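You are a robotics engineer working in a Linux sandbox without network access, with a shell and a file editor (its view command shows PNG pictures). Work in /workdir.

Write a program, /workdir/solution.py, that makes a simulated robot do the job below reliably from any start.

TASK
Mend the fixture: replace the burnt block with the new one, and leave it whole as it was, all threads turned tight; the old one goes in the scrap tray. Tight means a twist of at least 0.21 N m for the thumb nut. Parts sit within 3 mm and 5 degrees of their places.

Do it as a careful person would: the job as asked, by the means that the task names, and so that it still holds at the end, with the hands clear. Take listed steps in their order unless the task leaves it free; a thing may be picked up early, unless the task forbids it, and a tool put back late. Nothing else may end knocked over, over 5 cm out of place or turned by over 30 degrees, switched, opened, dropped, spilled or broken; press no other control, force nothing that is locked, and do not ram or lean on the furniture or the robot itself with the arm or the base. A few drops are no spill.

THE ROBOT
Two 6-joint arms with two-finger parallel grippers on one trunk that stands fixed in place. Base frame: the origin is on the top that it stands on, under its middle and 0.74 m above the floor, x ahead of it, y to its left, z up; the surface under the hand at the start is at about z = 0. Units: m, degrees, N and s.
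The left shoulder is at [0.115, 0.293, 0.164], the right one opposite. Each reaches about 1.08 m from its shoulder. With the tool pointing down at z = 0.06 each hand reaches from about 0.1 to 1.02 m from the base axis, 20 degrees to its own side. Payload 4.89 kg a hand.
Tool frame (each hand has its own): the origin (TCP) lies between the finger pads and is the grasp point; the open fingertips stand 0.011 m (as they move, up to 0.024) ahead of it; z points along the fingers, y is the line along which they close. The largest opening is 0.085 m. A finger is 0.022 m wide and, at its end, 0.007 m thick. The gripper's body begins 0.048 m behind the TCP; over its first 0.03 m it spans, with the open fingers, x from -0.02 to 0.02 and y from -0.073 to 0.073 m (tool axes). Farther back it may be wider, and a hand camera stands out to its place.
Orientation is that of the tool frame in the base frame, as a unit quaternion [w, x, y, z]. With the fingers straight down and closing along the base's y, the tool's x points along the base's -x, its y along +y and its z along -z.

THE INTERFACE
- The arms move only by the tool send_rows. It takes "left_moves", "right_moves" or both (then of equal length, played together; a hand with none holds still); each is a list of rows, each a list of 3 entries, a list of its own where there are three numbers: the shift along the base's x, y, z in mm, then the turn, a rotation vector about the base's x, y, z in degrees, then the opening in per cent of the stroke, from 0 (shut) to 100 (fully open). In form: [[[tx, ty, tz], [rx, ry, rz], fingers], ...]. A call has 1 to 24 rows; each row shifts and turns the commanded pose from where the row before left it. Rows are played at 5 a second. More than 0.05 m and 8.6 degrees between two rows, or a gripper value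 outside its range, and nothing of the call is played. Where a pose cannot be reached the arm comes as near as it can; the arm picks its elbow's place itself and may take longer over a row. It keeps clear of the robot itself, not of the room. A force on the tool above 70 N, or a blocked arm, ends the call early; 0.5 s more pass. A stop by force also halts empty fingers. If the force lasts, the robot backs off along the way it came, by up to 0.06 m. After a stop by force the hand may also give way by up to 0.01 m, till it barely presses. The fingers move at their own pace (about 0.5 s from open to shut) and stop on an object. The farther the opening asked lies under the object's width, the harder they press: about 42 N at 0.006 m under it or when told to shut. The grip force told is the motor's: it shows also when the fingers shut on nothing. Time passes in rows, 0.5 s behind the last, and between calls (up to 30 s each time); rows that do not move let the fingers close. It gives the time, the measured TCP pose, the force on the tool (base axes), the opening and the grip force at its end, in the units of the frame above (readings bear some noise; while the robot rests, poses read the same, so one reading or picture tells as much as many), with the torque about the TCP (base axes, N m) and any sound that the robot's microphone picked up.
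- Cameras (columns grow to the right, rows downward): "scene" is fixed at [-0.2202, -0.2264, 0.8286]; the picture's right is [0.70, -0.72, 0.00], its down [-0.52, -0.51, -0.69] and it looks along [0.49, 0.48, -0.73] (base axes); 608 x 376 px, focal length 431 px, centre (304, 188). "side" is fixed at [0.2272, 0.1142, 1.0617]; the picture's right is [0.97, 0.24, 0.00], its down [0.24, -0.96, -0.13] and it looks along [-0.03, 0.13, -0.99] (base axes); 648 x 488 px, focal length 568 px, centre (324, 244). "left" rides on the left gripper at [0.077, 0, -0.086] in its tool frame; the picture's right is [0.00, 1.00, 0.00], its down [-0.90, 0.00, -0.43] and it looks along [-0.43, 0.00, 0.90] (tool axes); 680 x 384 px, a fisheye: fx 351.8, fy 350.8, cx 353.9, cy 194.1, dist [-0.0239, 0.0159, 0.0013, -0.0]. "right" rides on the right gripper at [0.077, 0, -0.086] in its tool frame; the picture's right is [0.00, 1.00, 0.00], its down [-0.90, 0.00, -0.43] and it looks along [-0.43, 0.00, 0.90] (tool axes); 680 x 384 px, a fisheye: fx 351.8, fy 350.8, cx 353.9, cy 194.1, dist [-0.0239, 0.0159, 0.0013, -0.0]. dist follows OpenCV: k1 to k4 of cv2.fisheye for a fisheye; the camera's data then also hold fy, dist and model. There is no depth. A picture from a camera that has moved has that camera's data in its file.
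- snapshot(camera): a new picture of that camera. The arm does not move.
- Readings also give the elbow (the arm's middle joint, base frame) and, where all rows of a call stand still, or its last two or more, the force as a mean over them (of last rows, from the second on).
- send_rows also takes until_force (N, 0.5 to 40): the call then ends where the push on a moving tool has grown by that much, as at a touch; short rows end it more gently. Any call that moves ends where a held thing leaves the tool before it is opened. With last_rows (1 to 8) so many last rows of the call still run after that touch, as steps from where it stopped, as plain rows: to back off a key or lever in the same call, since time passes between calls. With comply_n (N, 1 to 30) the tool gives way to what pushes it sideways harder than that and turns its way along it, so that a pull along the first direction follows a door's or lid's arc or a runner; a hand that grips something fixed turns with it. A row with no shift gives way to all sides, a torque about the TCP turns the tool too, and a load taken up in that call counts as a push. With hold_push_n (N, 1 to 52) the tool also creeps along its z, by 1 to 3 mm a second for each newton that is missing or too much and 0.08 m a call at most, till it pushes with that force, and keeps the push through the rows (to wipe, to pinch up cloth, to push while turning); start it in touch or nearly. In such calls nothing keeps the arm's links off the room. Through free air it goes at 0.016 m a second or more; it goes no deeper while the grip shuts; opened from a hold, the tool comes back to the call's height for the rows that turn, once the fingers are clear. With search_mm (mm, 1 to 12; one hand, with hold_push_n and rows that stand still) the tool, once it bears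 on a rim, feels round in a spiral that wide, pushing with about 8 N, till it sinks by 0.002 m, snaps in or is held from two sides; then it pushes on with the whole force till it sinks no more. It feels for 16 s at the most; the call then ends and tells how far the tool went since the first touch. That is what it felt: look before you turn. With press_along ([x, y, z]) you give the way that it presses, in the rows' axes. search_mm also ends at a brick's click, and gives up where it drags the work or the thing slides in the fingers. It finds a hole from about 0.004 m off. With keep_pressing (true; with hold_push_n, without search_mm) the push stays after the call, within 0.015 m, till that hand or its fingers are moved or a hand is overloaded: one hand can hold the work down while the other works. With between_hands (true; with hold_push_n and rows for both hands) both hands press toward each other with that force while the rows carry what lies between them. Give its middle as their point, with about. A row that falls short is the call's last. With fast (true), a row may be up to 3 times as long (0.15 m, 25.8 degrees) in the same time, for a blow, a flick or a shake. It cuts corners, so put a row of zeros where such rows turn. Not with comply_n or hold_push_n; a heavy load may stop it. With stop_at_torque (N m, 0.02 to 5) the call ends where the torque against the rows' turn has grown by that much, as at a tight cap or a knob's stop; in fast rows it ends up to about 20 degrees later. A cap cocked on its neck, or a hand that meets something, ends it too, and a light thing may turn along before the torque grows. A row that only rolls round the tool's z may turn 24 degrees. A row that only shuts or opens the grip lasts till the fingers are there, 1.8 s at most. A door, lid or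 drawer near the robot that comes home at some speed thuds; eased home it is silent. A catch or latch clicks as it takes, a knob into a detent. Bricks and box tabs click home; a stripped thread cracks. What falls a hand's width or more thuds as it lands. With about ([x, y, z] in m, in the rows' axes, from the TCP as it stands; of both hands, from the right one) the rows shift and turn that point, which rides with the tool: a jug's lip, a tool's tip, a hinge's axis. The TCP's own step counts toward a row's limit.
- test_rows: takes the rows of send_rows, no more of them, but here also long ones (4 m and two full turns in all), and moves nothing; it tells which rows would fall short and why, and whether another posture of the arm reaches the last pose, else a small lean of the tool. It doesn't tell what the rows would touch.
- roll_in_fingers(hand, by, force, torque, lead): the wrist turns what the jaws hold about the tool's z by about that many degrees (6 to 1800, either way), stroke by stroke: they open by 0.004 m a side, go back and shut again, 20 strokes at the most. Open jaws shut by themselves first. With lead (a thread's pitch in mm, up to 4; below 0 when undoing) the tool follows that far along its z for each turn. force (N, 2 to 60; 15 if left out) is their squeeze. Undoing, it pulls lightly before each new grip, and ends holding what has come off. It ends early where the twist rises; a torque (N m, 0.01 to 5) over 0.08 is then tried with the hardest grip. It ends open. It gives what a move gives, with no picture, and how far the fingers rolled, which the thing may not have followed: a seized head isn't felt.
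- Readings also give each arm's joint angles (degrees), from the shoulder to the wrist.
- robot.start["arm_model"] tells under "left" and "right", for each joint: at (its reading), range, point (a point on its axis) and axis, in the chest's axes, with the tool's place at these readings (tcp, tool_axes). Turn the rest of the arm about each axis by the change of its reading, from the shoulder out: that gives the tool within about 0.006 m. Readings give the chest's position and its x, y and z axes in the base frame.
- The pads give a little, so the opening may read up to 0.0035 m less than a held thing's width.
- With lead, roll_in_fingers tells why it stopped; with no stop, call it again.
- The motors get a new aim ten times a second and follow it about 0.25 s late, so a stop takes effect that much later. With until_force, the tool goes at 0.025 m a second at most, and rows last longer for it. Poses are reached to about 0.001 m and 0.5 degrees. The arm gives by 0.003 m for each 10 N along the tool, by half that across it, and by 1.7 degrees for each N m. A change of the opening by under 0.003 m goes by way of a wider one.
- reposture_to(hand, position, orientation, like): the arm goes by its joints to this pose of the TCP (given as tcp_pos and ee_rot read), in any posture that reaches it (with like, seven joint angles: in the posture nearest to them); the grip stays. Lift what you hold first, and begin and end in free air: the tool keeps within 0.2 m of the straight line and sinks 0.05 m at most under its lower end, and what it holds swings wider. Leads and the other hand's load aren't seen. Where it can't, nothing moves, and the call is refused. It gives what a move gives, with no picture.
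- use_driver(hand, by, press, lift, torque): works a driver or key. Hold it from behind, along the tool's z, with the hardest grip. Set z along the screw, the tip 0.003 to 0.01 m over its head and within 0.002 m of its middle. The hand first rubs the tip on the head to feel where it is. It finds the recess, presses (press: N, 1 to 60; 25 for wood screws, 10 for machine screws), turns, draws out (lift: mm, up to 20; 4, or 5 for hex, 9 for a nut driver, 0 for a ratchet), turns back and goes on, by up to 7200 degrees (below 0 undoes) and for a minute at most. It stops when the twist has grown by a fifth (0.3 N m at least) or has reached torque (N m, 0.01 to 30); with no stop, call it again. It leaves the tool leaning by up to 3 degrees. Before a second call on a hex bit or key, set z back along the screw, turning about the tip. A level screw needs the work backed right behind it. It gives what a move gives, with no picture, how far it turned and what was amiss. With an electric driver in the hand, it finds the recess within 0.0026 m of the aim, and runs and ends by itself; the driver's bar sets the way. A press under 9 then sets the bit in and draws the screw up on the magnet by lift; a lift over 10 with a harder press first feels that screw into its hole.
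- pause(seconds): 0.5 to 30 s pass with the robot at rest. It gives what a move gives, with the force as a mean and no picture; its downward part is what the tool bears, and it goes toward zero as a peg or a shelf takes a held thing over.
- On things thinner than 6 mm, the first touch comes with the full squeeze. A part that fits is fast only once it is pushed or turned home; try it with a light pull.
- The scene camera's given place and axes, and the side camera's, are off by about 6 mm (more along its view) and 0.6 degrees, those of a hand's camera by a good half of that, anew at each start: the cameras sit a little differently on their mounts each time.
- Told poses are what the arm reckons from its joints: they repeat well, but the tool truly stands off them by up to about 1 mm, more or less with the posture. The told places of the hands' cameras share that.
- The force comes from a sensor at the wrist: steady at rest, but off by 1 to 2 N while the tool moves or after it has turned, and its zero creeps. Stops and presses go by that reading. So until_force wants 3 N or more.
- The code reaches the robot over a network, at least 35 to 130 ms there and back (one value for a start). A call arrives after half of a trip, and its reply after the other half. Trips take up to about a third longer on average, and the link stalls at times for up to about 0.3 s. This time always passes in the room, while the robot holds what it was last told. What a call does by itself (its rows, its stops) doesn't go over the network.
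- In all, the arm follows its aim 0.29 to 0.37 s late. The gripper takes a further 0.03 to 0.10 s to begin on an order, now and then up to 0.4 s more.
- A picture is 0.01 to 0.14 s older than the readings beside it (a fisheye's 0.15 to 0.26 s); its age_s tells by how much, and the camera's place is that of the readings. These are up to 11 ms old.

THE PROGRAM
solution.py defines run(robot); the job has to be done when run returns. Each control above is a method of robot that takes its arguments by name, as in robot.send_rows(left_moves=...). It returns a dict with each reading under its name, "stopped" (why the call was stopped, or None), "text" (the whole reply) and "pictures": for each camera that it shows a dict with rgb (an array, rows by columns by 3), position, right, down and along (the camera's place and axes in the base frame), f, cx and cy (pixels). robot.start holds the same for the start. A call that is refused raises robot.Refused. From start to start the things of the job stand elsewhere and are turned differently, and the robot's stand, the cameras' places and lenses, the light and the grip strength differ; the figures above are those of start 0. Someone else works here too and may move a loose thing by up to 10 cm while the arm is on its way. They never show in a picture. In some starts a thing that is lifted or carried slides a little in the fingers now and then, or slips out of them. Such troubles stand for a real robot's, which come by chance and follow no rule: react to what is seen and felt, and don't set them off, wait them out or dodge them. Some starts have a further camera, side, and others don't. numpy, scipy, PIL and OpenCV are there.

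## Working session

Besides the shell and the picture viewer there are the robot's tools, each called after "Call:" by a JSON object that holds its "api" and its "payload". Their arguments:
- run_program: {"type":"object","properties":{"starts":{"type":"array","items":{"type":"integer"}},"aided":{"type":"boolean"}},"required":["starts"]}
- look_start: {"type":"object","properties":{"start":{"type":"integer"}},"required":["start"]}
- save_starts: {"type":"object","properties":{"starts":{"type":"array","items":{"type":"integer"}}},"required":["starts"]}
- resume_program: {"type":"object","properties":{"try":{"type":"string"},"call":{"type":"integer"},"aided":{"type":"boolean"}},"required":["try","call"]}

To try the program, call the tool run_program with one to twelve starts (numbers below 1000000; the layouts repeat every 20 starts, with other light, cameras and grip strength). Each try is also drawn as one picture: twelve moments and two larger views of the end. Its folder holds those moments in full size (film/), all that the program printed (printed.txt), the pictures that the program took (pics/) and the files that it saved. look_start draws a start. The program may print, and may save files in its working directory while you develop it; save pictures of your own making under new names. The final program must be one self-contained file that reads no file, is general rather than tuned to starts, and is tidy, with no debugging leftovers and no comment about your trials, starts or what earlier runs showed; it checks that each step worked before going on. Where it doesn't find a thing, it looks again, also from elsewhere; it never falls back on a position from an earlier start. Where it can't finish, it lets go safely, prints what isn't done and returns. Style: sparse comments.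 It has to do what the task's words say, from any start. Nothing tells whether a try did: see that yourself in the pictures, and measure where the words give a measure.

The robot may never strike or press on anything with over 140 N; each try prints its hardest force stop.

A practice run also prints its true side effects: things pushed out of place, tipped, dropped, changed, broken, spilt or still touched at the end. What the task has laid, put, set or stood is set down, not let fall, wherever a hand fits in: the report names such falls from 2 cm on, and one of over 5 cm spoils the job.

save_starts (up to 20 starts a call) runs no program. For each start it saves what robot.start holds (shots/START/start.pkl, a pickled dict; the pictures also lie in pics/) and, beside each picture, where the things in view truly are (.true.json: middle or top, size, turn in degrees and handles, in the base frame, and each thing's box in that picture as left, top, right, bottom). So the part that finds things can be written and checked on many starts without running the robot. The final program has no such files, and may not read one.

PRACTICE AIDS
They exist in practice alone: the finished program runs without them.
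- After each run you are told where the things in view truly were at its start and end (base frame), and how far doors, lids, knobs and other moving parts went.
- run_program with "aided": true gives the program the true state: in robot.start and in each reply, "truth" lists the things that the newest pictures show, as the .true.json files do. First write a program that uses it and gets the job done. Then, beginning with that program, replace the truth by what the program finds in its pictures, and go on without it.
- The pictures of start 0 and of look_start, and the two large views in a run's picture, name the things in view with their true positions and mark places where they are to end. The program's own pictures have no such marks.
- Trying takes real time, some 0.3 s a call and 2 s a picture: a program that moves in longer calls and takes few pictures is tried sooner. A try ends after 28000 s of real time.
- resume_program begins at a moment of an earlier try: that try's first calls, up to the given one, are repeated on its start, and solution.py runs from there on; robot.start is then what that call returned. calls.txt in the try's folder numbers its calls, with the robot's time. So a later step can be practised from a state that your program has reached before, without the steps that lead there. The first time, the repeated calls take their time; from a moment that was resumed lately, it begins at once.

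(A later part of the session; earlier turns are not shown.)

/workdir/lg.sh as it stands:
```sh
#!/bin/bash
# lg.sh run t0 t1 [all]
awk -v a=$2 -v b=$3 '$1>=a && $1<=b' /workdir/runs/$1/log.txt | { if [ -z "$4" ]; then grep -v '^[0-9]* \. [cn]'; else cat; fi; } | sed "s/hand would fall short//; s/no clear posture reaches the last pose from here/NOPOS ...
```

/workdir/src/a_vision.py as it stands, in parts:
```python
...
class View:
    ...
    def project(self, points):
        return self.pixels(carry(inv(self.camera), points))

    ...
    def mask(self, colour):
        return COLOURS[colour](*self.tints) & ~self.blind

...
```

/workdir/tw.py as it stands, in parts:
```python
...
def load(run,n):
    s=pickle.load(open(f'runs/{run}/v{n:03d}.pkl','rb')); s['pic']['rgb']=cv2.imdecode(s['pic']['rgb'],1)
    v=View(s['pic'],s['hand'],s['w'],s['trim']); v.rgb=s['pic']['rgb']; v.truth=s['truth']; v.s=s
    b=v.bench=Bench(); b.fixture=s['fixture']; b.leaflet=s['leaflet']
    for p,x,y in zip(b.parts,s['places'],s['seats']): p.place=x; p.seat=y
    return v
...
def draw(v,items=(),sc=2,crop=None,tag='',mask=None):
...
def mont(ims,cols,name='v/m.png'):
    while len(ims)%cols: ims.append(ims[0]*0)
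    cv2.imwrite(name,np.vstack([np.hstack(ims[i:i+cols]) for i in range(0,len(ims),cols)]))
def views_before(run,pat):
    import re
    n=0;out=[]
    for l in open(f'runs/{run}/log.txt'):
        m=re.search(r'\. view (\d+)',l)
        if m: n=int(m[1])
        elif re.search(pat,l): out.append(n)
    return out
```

```bash
cd /workdir && grep "DROP\|SERIES\|set_down\|Trace" runs/011_start6/log.txt | cut -c1-220 | sed "s/'name': //; s/'size.*'yaw/yaw/"
```

```text
194 DROP 0 20 4 {'thumb nut', 'centre': [0.215, 0.093, 0.008], yaw': -38.0, 'tilt': 180, 'foot_top_z': [0.0, 0.016]}
227 DROP 0 25 4 {'thumb nut', 'centre': [0.222, -0.065, 0.008], yaw': -47.0, 'tilt': 180, 'foot_top_z': [0.0, 0.016]}
264 DROP 0 30 4 {'thumb nut', 'centre': [0.266, -0.084, 0.008], yaw': -73.0, 'tilt': 180, 'foot_top_z': [0.0, 0.016]}
304 DROP 0 35 4 {'thumb nut', 'centre': [0.188, 0.039, 0.008], yaw': 36.0, 'tilt': 180, 'foot_top_z': [0.0, 0.016]}
314 SERIES the fingers did not close on the thumb nut
417 set_down thumb nut True -0.50 [44. 0. 0.]
439 set_down nest frame True 0.20 [90. 0. -0.]
461 set_down guide plate True -0.10 [90. 0. -0.]
503 DROP 4 47 4 {'burnt block', 'centre': [0.404, 0.03, 0.015], yaw': -80.0, 'tilt': 90, 'foot_top_z': [0.0, 0.03]}
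538 DROP 4 52 4 {'burnt block', 'centre': [0.106, 0.079, 0.012], yaw': -170.0, 'tilt': 0, 'foot_top_z': [0.0, 0.024]}
577 DROP 4 57 4 {'burnt block', 'centre': [0.368, 0.08, 0.012], yaw': -171.0, 'tilt': 180, 'foot_top_z': [0.0, 0.024]}
618 DROP 4 62 4 {'burnt block', 'centre': [0.124, 0.103, 0.015], yaw': -4.0, 'tilt': 90, 'foot_top_z': [0.0, 0.03]}
634 set_down burnt block True 5.90 [-4. -0. -0.]
672 DROP 5 68 4 {'new block', 'centre': [0.414, 0.026, 0.022], yaw': 122.0, 'tilt': 90, 'foot_top_z': [0.0, 0.044]}
717 DROP 5 73 4 {'new block', 'centre': [0.431, 0.074, 0.02], yaw': -141.0, 'tilt': 90, 'foot_top_z': [-0.003, 0.044]}
749 DROP 5 78 4 {'new block', 'centre': [0.169, 0.036, 0.012], yaw': 115.0, 'tilt': 0, 'foot_top_z': [0.0, 0.024]}
782 DROP 5 83 4 {'new block', 'centre': [0.194, -0.015, 0.012], yaw': 26.0, 'tilt': 0, 'foot_top_z': [0.0, 0.024]}
817 DROP 5 88 4 {'new block', 'centre': [0.167, 0.031, 0.012], yaw': 150.0, 'tilt': 0, 'foot_top_z': [0.0, 0.024]}
859 DROP 5 93 4 {'new block', 'centre': [0.168, 0.064, 0.015], yaw': -155.0, 'tilt': 90, 'foot_top_z': [0.0, 0.03]}
882 set_down new block True 6.10 [-65. 0. 0.]
919 DROP 2 99 4 {'nest frame', 'centre': [0.372, 0.056, 0.02], yaw': -41.0, 'tilt': 13, 'foot_top_z': [0.0, 0.039]}
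956 DROP 3 105 4 {'guide plate', 'centre': [0.284, 0.211, 0.005], yaw': 151.0, 'tilt': 0, 'foot_top_z': [0.0, 0.01]}
```

Call:
{"api": "run_program", "payload": {"starts": [9,17,18,22,23,36], "aided": true}}

```text
start 9: the program ran to its end; ended at 499 s after 420 calls; force stops 0; side effects: head worn was dropped, not set down; picture: runs/012_start9/film.png
truly, at the start (base frame, m): new block middle [0.394, -0.001, 0.012], turned -36.0 degrees; guide plate middle [0.29, 0.15, 0.045], turned -90.0 degrees; nest frame middle [0.29, 0.15, 0.055], turned -90.0 degrees; thumb nut middle [0.29, 0.208, 0.068], turned -90.0 degrees; thumb nut middle [0.29, 0.092, 0.068], turned -90.0 degrees; burnt block middle [0.29, 0.15, 0.034], turned -90.0 degrees; head scrap top [0.176, -0.129, 0.004], turned -5.0 degrees; fixture leaflet middle [0.579, 0.038, 0.133], turned -102.0 degrees
truly, at the end (base frame, m): new block middle [0.394, -0.001, 0.012], turned -36.0 degrees; guide plate middle [0.191, 0.114, 0.005], turned -108.0 degrees; nest frame middle [0.193, 0.185, 0.014], turned -77.0 degrees; thumb nut middle [0.129, 0.215, 0.008], turned 167.0 degrees; thumb nut middle [0.28, 0.0, 0.008], turned -60.0 degrees; burnt block middle [0.112, 0.174, 0.015], turned 13.0 degrees; head scrap top [0.176, -0.129, 0.004], turned -5.0 degrees
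Setback with the nest frame: the nest frame slipped out of the fingers
The fixture is mended and the burnt block lies in the scrap tray.

start 17: the program ran to its end; ended at 748 s after 486 calls; force stops 0; side effects: none; picture: runs/012_start17/film.png
truly, at the start (base frame, m): new block middle [0.472, -0.068, 0.012], turned -155.0 degrees; guide plate middle [0.34, 0.1, 0.045], turned -90.0 degrees; nest frame middle [0.34, 0.1, 0.055], turned -90.0 degrees; thumb nut middle [0.34, 0.158, 0.068], turned -90.0 degrees; thumb nut middle [0.34, 0.042, 0.068], turned -90.0 degrees; burnt block middle [0.34, 0.1, 0.034], turned -90.0 degrees; head scrap top [0.368, -0.207, 0.004], turned -121.0 degrees; fixture leaflet middle [0.634, 0.005, 0.133], turned -85.0 degrees; scrap tray middle [0.368, -0.207, 0.013], turned -121.0 degrees
truly, at the end (base frame, m): new block middle [0.329, -0.115, 0.012], turned 27.0 degrees; guide plate middle [0.382, 0.077, 0.035], turned -98.0 degrees; nest frame middle [0.345, 0.027, 0.035], turned -82.0 degrees; thumb nut middle [0.397, 0.058, 0.014], turned 30.0 degrees; thumb nut middle [0.395, -0.03, 0.008], turned -22.0 degrees; burnt block middle [0.469, 0.056, 0.015], turned -91.0 degrees; head scrap top [0.368, -0.207, 0.004], turned -121.0 degrees
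The fixture is mended and the burnt block lies in the scrap tray.

start 18: the program ran to its end; ended at 846 s after 621 calls; force stops 0; side effects: none; picture: runs/012_start18/film.png
truly, at the start (base frame, m): new block middle [0.4, -0.06, 0.012], turned 140.0 degrees; guide plate middle [0.29, 0.15, 0.045], turned -90.0 degrees; nest frame middle [0.29, 0.15, 0.055], turned -90.0 degrees; thumb nut middle [0.29, 0.208, 0.068], turned -90.0 degrees; thumb nut middle [0.29, 0.092, 0.068], turned -90.0 degrees; burnt block middle [0.29, 0.15, 0.034], turned -90.0 degrees; head scrap top [0.261, -0.204, 0.004], turned -118.0 degrees; fixture leaflet middle [0.592, 0.025, 0.133], turned -94.0 degrees; scrap tray middle [0.261, -0.204, 0.013], turned -118.0 degrees
truly, at the end (base frame, m): new block middle [0.271, 0.309, 0.015], turned 140.0 degrees; guide plate middle [0.337, 0.127, 0.037], turned -55.0 degrees; nest frame middle [0.358, 0.121, 0.022], turned 155.0 degrees; thumb nut middle [0.061, 0.052, 0.008], turned 92.0 degrees; thumb nut middle [0.261, 0.004, 0.008], turned -61.0 degrees; burnt block middle [0.385, 0.276, 0.012], turned 110.0 degrees; head scrap top [0.261, -0.204, 0.004], turned -118.0 degrees
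The fixture is mended and the burnt block lies in the scrap tray.

start 22: the program ran to its end; ended at 843 s after 626 calls; force stops 0; side effects: none; picture: runs/012_start22/film.png
truly, at the start (base frame, m): new block middle [0.485, 0.116, 0.012], turned -101.0 degrees; guide plate middle [0.34, 0.15, 0.045], turned -90.0 degrees; nest frame middle [0.34, 0.15, 0.055], turned -90.0 degrees; thumb nut middle [0.34, 0.208, 0.068], turned -90.0 degrees; thumb nut middle [0.34, 0.092, 0.068], turned -90.0 degrees; burnt block middle [0.34, 0.15, 0.034], turned -90.0 degrees; head scrap top [0.247, -0.082, 0.004], turned 123.0 degrees; fixture leaflet middle [0.671, 0.1, 0.133], turned -87.0 degrees
truly, at the end (base frame, m): new block middle [0.327, -0.002, 0.012], turned 79.0 degrees; guide plate middle [0.421, 0.107, 0.025], turned -109.0 degrees; nest frame middle [0.237, 0.169, 0.005], turned -90.0 degrees; thumb nut middle [0.087, 0.405, 0.014], turned 126.0 degrees; thumb nut middle [0.246, 0.046, 0.008], turned -92.0 degrees; burnt block middle [0.53, -0.12, 0.012], turned 131.0 degrees; head scrap top [0.247, -0.082, 0.004], turned 123.0 degrees
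The fixture is mended and the burnt block lies in the scrap tray.

start 23: the program ran to its end; ended at 789 s after 600 calls; force stops 0; side effects: none; picture: runs/012_start23/film.png
truly, at the start (base frame, m): new block middle [0.233, 0.159, 0.012], turned 74.0 degrees; guide plate middle [0.29, 0.0, 0.045], turned -90.0 degrees; nest frame middle [0.29, 0.0, 0.055], turned -90.0 degrees; thumb nut middle [0.29, 0.058, 0.068], turned -90.0 degrees; thumb nut middle [0.29, -0.058, 0.068], turned -90.0 degrees; burnt block middle [0.29, 0.0, 0.034], turned -90.0 degrees; head scrap top [0.28, -0.191, 0.004], turned 50.0 degrees; fixture leaflet middle [0.55, 0.037, 0.133], turned -106.0 degrees; scrap tray middle [0.28, -0.191, 0.013], turned 50.0 degrees
truly, at the end (base frame, m): new block middle [0.078, -0.037, 0.012], turned 61.0 degrees; guide plate middle [0.308, -0.023, 0.034], turned -179.0 degrees; nest frame middle [0.297, -0.06, 0.035], turned -143.0 degrees; thumb nut middle [0.254, -0.124, 0.008], turned 160.0 degrees; thumb nut middle [0.191, -0.076, 0.008], turned -29.0 degrees; burnt block middle [0.042, 0.046, 0.015], turned -26.0 degrees; head scrap top [0.286, -0.196, 0.004], turned 47.0 degrees
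The fixture is mended and the burnt block lies in the scrap tray.

start 36: the program ran to its end; ended at 824 s after 692 calls; force stops 0; side effects: none; picture: runs/012_start36/film.png
truly, at the start (base frame, m): new block middle [0.152, 0.053, 0.012], turned 170.0 degrees; guide plate middle [0.29, 0.15, 0.045], turned -90.0 degrees; nest frame middle [0.29, 0.15, 0.055], turned -90.0 degrees; thumb nut middle [0.29, 0.208, 0.068], turned -90.0 degrees; thumb nut middle [0.29, 0.092, 0.068], turned -90.0 degrees; burnt block middle [0.29, 0.15, 0.034], turned -90.0 degrees; head scrap top [0.334, -0.105, 0.004], turned -103.0 degrees; fixture leaflet middle [0.492, 0.28, 0.133], turned -85.0 degrees; scrap tray middle [0.334, -0.105, 0.013], turned -103.0 degrees
truly, at the end (base frame, m): new block middle [0.189, 0.224, 0.022], turned -51.0 degrees; guide plate middle [0.372, 0.212, 0.005], turned -87.0 degrees; nest frame middle [0.189, 0.196, 0.005], turned -90.0 degrees; thumb nut middle [0.229, 0.02, 0.008], turned 128.0 degrees; thumb nut middle [0.363, 0.019, 0.008], turned -57.0 degrees; burnt block middle [0.314, -0.04, 0.012], turned -161.0 degrees; head scrap top [0.221, 0.029, 0.02], turned 101.0 degrees; fixture leaflet middle [0.493, 0.28, 0.133], turned -85.0 degrees
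Setback with the nest frame: the nest frame slipped out of the fingers
The fixture is mended and the burnt block lies in the scrap tray.
```

```bash
cd /workdir && for s in 9 17 18 22 23 36; do echo == $s; grep "DROP\|SERIES\|Trace\|Error" runs/012_start$s/log.txt | cut -c1-220 | sed "s/{'name': '[a-z ]*', 'centre'://; s/'size.*'yaw/yaw/; s/'foot_top_z'://"; done
```

```text
== 9
200 DROP 0 20 0  [0.13, 0.214, 0.008], yaw': 168.0, 'tilt': 0,  [0.0, 0.016]}
200 SERIES there is no clear way for the hand
403 DROP 4 29 4  [0.181, 0.085, 0.032], yaw': -29.0, 'tilt': 90,  [0.01, 0.054]}
424 DROP 4 34 0  [0.15, 0.187, 0.012], yaw': 26.0, 'tilt': 180,  [0.0, 0.024]}
424 SERIES there is no clear way for the hand
438 SERIES the arm fell short
456 SERIES stopped in row 9 (right hand): the held thing left the tool; the commanded pose is now the measured one
488 DROP 2 37 3  [0.193, 0.185, 0.014], yaw': -77.0, 'tilt': 173,  [0.0, 0.027]}
== 17
208 DROP 0 20 4  [0.496, 0.163, 0.008], yaw': 11.0, 'tilt': 180,  [0.0, 0.016]}
247 DROP 0 25 4  [0.397, 0.058, 0.014], yaw': 31.0, 'tilt': 90,  [-0.006, 0.033]}
247 SERIES there is no clear way for the hand
440 DROP 4 37 4  [0.346, -0.048, 0.012], yaw': 168.0, 'tilt': 0,  [0.0, 0.024]}
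478 DROP 4 42 4  [0.505, -0.039, 0.012], yaw': -164.0, 'tilt': 0,  [0.0, 0.024]}
513 DROP 4 47 4  [0.476, 0.048, 0.012], yaw': -72.0, 'tilt': 0,  [0.0, 0.024]}
549 DROP 4 52 4  [0.402, 0.118, 0.015], yaw': -92.0, 'tilt': 90,  [0.0, 0.03]}
605 DROP 5 58 4  [0.391, 0.297, 0.012], yaw': -157.0, 'tilt': 180,  [0.0, 0.024]}
650 DROP 5 63 4  [0.459, -0.05, 0.022], yaw': -154.0, 'tilt': 90,  [0.0, 0.044]}
665 SERIES stopped in row 11 (right hand): the held thing left the tool; the commanded pose is now the measured one
701 DROP 3 69 4  [0.382, 0.078, 0.033], yaw': -98.0, 'tilt': 0,  [0.028, 0.038]}
738 DROP 2 75 4  [0.345, 0.027, 0.035], yaw': -82.0, 'tilt': 17,  [0.015, 0.055]}
== 18
199 DROP 0 20 4  [0.061, 0.052, 0.008], yaw': 92.0, 'tilt': 180,  [0.0, 0.016]}
199 SERIES there is no clear way for the hand
391 DROP 4 32 4  [0.197, 0.12, 0.022], yaw': -30.0, 'tilt': 0,  [0.01, 0.034]}
423 DROP 4 37 4  [0.374, 0.415, 0.015], yaw': 159.0, 'tilt': 90,  [0.0, 0.03]}
459 DROP 4 42 4  [0.177, -0.053, 0.012], yaw': -63.0, 'tilt': 0,  [0.0, 0.024]}
500 DROP 4 47 4  [0.387, 0.278, 0.012], yaw': 110.0, 'tilt': 0,  [0.0, 0.024]}
559 DROP 5 53 4  [0.365, 0.054, 0.012], yaw': -89.0, 'tilt': 0,  [0.0, 0.024]}
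593 DROP 5 58 4  [0.316, 0.308, 0.012], yaw': 69.0, 'tilt': 180,  [0.0, 0.024]}
629 DROP 5 63 4  [0.463, 0.102, 0.012], yaw': 85.0, 'tilt': 0,  [0.0, 0.024]}
668 DROP 5 68 4  [0.232, 0.106, 0.024], yaw': 0.0, 'tilt': 128,  [-0.003, 0.052]}
705 DROP 5 73 4  [0.236, 0.157, 0.024], yaw': 0.0, 'tilt': 46,  [0.0, 0.048]}
742 DROP 5 78 4  [0.297, 0.186, 0.044], yaw': -85.0, 'tilt': 90,  [0.022, 0.066]}
757 SERIES the new block found no footing
804 DROP 2 88 4  [0.357, 0.121, 0.022], yaw': 154.0, 'tilt': 13,  [0.0, 0.044]}
837 DROP 3 94 4  [0.337, 0.127, 0.037], yaw': -55.0, 'tilt': 13,  [0.018, 0.056]}
== 22
199 DROP 0 20 4  [0.255, 0.231, 0.008], yaw': 125.0, 'tilt': 0,  [0.0, 0.016]}
220 DROP 0 25 0  [0.087, 0.405, 0.014], yaw': 126.0, 'tilt': 90,  [-0.006, 0.033]}
220 SERIES there is no clear way for the hand
407 DROP 4 33 4  [0.244, 0.162, 0.022], yaw': -38.0, 'tilt': 89,  [0.0, 0.044]}
443 DROP 4 38 4  [0.429, 0.044, 0.022], yaw': -87.0, 'tilt': 90,  [0.0, 0.044]}
480 DROP 4 43 4  [0.465, 0.227, 0.022], yaw': -163.0, 'tilt': 0,  [0.01, 0.034]}
516 DROP 4 48 4  [0.522, -0.074, 0.012], yaw': 131.0, 'tilt': 0,  [0.0, 0.024]}
569 DROP 5 54 4  [0.407, 0.244, 0.017], yaw': -118.0, 'tilt': 15,  [-0.001, 0.034]}
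608 DROP 5 59 4  [0.454, 0.102, 0.012], yaw': -120.0, 'tilt': 0,  [0.0, 0.024]}
652 DROP 5 64 4  [0.265, 0.093, 0.015], yaw': -147.0, 'tilt': 137,  [-0.004, 0.033]}
686 DROP 5 69 4  [0.512, 0.184, 0.012], yaw': 116.0, 'tilt': 180,  [0.0, 0.024]}
722 DROP 5 74 4  [0.252, 0.087, 0.017], yaw': -180.0, 'tilt': 26,  [0.0, 0.034]}
764 DROP 5 79 4  [0.255, 0.084, 0.018], yaw': 80.0, 'tilt': 16,  [0.0, 0.036]}
796 SERIES stopped in row 11 (right hand): the held thing left the tool; the commanded pose is now the measured one
833 DROP 3 87 4  [0.421, 0.107, 0.025], yaw': -109.0, 'tilt': 90,  [0.0, 0.05]}
== 23
196 DROP 0 20 4  [0.306, 0.165, 0.008], yaw': -100.0, 'tilt': 0,  [0.0, 0.016]}
231 DROP 0 25 4  [0.399, 0.015, 0.008], yaw': 169.0, 'tilt': 180,  [0.0, 0.016]}
274 DROP 0 30 4  [0.254, -0.124, 0.008], yaw': 160.0, 'tilt': 0,  [0.0, 0.016]}
274 SERIES there is no clear way for the hand
463 DROP 4 42 4  [0.23, 0.102, 0.016], yaw': -89.0, 'tilt': 21,  [0.0, 0.033]}
508 DROP 4 47 4  [0.405, -0.05, 0.015], yaw': 70.0, 'tilt': 90,  [0.0, 0.03]}
535 DROP 4 52 1  [0.042, 0.046, 0.015], yaw': -26.0, 'tilt': 90,  [0.0, 0.03]}
535 SERIES there is no clear way for the hand
580 DROP 5 55 4  [0.359, 0.003, 0.012], yaw': 102.0, 'tilt': 0,  [0.0, 0.024]}
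624 DROP 5 60 4  [0.19, 0.011, 0.022], yaw': -95.0, 'tilt': 0,  [0.01, 0.034]}
672 DROP 5 65 4  [0.427, 0.04, 0.012], yaw': 73.0, 'tilt': 0,  [0.0, 0.024]}
705 DROP 5 70 3  [0.078, -0.037, 0.012], yaw': 61.0, 'tilt': 0,  [0.0, 0.024]}
705 SERIES there is no clear way for the hand
744 DROP 3 75 4  [0.261, -0.011, 0.031], yaw': 176.0, 'tilt': 13,  [0.01, 0.052]}
779 DROP 2 81 4  [0.297, -0.06, 0.035], yaw': -143.0, 'tilt': 14,  [0.016, 0.054]}
== 36
204 DROP 0 20 4  [0.261, 0.019, 0.008], yaw': 5.0, 'tilt': 180,  [0.0, 0.016]}
241 DROP 0 25 4  [0.356, 0.243, 0.008], yaw': 15.0, 'tilt': 0,  [0.0, 0.016]}
279 DROP 0 30 4  [0.289, -0.087, 0.008], yaw': -163.0, 'tilt': 180,  [0.0, 0.016]}
302 SERIES the thumb nut slipped out of the fingers
502 DROP 4 43 4  [0.383, 0.222, 0.015], yaw': 103.0, 'tilt': 90,  [0.0, 0.03]}
542 DROP 4 48 4  [0.355, 0.061, 0.012], yaw': 143.0, 'tilt': 0,  [0.0, 0.024]}
576 DROP 4 53 4  [0.313, -0.034, 0.012], yaw': -166.0, 'tilt': 0,  [0.0, 0.024]}
576 SERIES there is no clear way for the hand
616 DROP 5 60 4  [0.332, 0.04, 0.015], yaw': 89.0, 'tilt': 137,  [-0.004, 0.033]}
655 DROP 5 65 4  [0.377, 0.251, 0.015], yaw': 91.0, 'tilt': 90,  [0.0, 0.03]}
693 DROP 5 70 4  [0.403, 0.088, 0.023], yaw': -178.0, 'tilt': 90,  [-0.004, 0.05]}
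731 DROP 5 75 4  [0.37, 0.182, 0.012], yaw': -142.0, 'tilt': 0,  [0.0, 0.024]}
757 DROP 5 80 1  [0.189, 0.224, 0.022], yaw': -51.0, 'tilt': 0,  [0.01, 0.034]}
757 SERIES there is no clear way for the hand
768 SERIES there is no clear way for the hand
814 DROP 3 84 4  [0.372, 0.212, 0.005], yaw': -87.0, 'tilt': 0,  [0.0, 0.01]}
```

View /workdir/runs/012_start36/film.png

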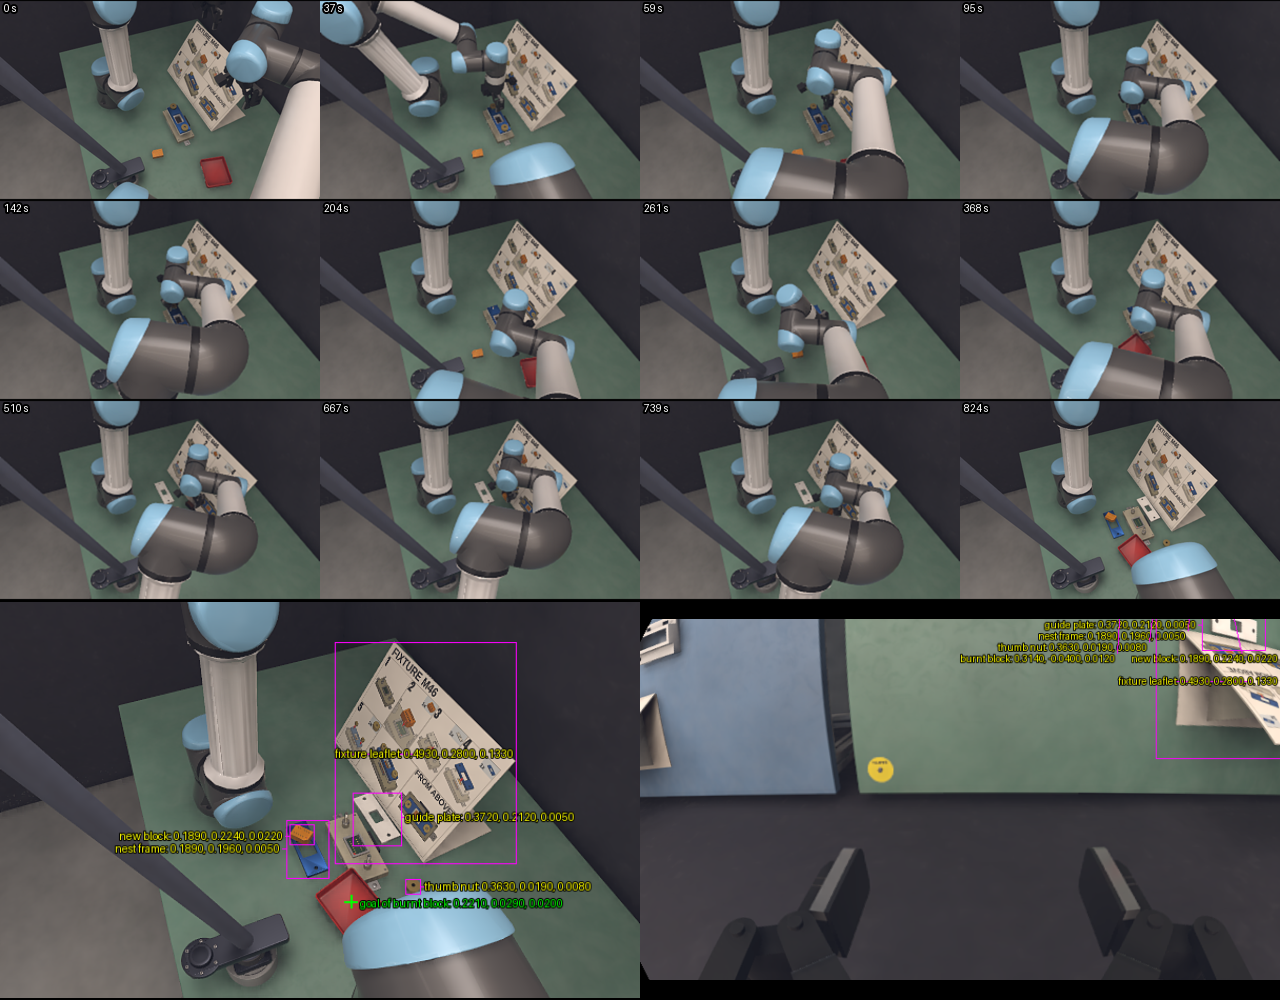

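```bash
cd /workdir && cat > t8.py <<'E'
import pickle,glob,sys
run,name=sys.argv[1],sys.argv[2]; last=None
for f in sorted(glob.glob(f'runs/{run}/v*.pkl')):
    s=pickle.load(open(f,'rb'))
    t=[(t.get('centre') or t.get('top'),t['yaw'],t.get('tilt')) for t in (s['truth'] or []) if t['name'].startswith(name)]
    if t and t!=last: print(f[-7:-4],t); last=t
E
python t8.py 012_start36 "scrap tray"; python t8.py 012_start23 "scrap tray"; ./lg.sh 012_start36 279 303 all 150 | grep -v noreach | head -20
```

```text
002 [([0.334, -0.105, 0.013], -103.0, 0)]
030 [([0.35, -0.112, 0.013], -112.0, 0)]
035 [([0.221, 0.032, 0.029], 101.0, 15)]
060 [([0.219, 0.029, 0.028], 101.0, 15)]
003 [([0.28, -0.191, 0.013], 50.0, 0)]
030 [([0.286, -0.196, 0.013], 47.0, 0)]
279 . c184 r  [285.7 -74.8 83. ] j 37.90 120.50 F [1.7, 3.9, 1.0] Tz 0.14 w 85.30 g 0.20 
279 . view 34
279 DROP 0 30 4 {'name': 'thumb nut', 'centre': [0.289, -0.087, 0.008], 'size': [0.03, 0.03, 0.016], 'yaw': -163.0, 'tilt': 180, 'foot_top_z': [0.0, 0
282 . c187 r  [289.3 -88.6 55.3] j 36.00 153.90 F [2.4, 5.2, 0.9] Tz 0.18 w 85.00 g 0.10 
283 . c188 r  [289.3 -88.6 55.3] j 36.00 153.80 F [2.2, 5.0, 1.1] Tz 0.18 w 43.60 g 0.10 
285 . c189 r {'uf': 6} [289.3 -87.9 29.7] j 36.00 153.90 F [0.0, 0.0, -0.5] Tz 0.00 w 43.60 g 0.10 
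291 . c190 r  [289.3 -87.9 30. ] j 36.00 153.90 F [-0.4, 0.3, 0.6] Tz -0.01 w 32.80 g 37.10 
294 . c191 r {'uf': 20} [288.9 -87.8 59.1] j 36.10 153.90 F [0.1, -0.3, -1.7] Tz -0.02 w 32.80 g 37.30 
300 . c194 r  [287.2 11.9 106.3] j 44.00 8.00 F [-1.4, -7.3, 0.6] Tz -0.45 w 32.80 g 36.60 
302 . c195 r  [287.6 52.8 110.5] j 53.50 -42.70 F [-1.0, -9.1, 11.1] Tz -0.25 w 3.20 g 31.80 
302 EXTRA ['heard: thud']
302 SERIES the thumb nut slipped out of the fingers
```

```bash
cd /workdir && cat >> tw.py <<'E'
def drops():
    import os,re
    out=[]
    for run in sorted(os.listdir('runs')):
        if run[:3] in ('011','012'):
            for l in open(f'runs/{run}/log.txt'):
                m=re.match(r'\d+ DROP (\d) (\d+) (\d) (.*)',l)
                if m: out.append((run,int(m[1]),int(m[2]),int(m[3]),eval(m[4])))
    return out
def crop(v,point,size=110,sc=2,items=(),mask=None,tag=''):
    im=draw(v,items,sc=sc,mask=mask); H,W=im.shape[:2]; c=(v.project(np.array(point))+0.5)*sc
    im=cv2.getRectSubPix(im,(int(size*sc),int(size*sc)),(float(W-c[0]),float(H-c[1]))); cv2.putText(im,tag,(2,12),0,0.4,(0,255,255),1); return im
E
cat > t9.py <<'E'
from tw import *
k=int(sys.argv[1]); ims=[]
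for i,(run,idx,first,n,t) in enumerate(drops()):
    if idx!=k or n<4: continue
    for j in range(1,5):
        v=load(run,first+j); p=v.bench.parts[idx]
        ims.append(crop(v,t['centre'],size=int(sys.argv[2]),sc=float(sys.argv[3]),mask=v.mask(p.colour),tag=f"{i} t{t['tilt']}"))
mont(ims,12)
E
python t9.py 0 104 1.25
```

```text
(no output)
```

View /workdir/v/m.png

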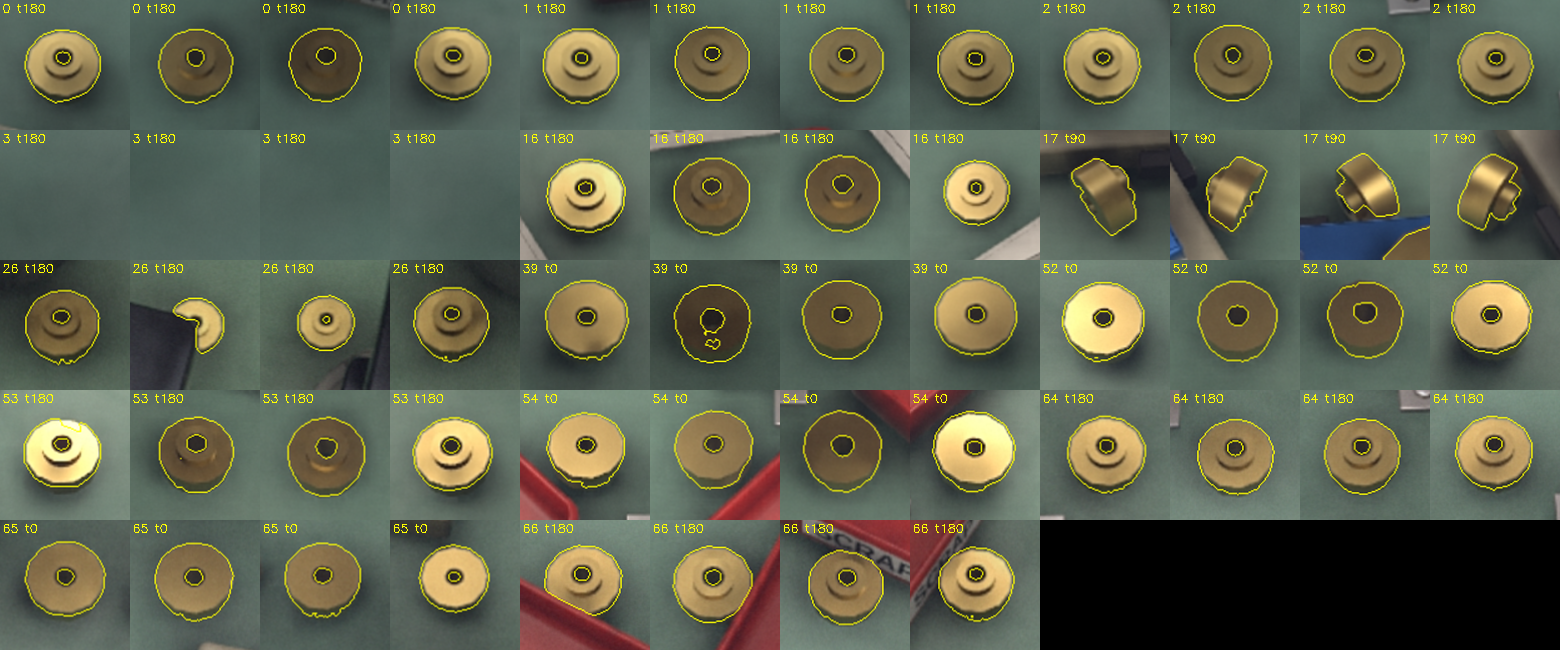

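```bash
cd /workdir && python t9.py 4 150 0.87 && cp v/m.png v/m4.png && python t9.py 5 150 0.87 && python t8.py 011_start6 "thumb nut" | tail -8
```

```text
001 [([0.29, 0.108, 0.068], -90.0, 0), ([0.29, -0.008, 0.068], -90.0, 0)]
020 [([0.215, 0.093, 0.008], -38.0, 180), ([0.29, -0.008, 0.068], -90.0, 0)]
025 [([0.222, -0.065, 0.008], -47.0, 180), ([0.29, -0.008, 0.068], -90.0, 0)]
030 [([0.266, -0.084, 0.008], -73.0, 180), ([0.29, -0.008, 0.068], -90.0, 0)]
035 [([0.188, 0.039, 0.008], 36.0, 180), ([0.29, -0.008, 0.068], -90.0, 0)]
036 [([0.198, 0.102, 0.008], 28.0, 180), ([0.29, -0.008, 0.068], -90.0, 0)]
041 [([0.198, 0.102, 0.008], 28.0, 180), ([0.291, -0.105, 0.008], -23.0, 0)]
093 [([0.198, 0.102, 0.008], 29.0, 180), ([0.291, -0.105, 0.008], -23.0, 0)]
```

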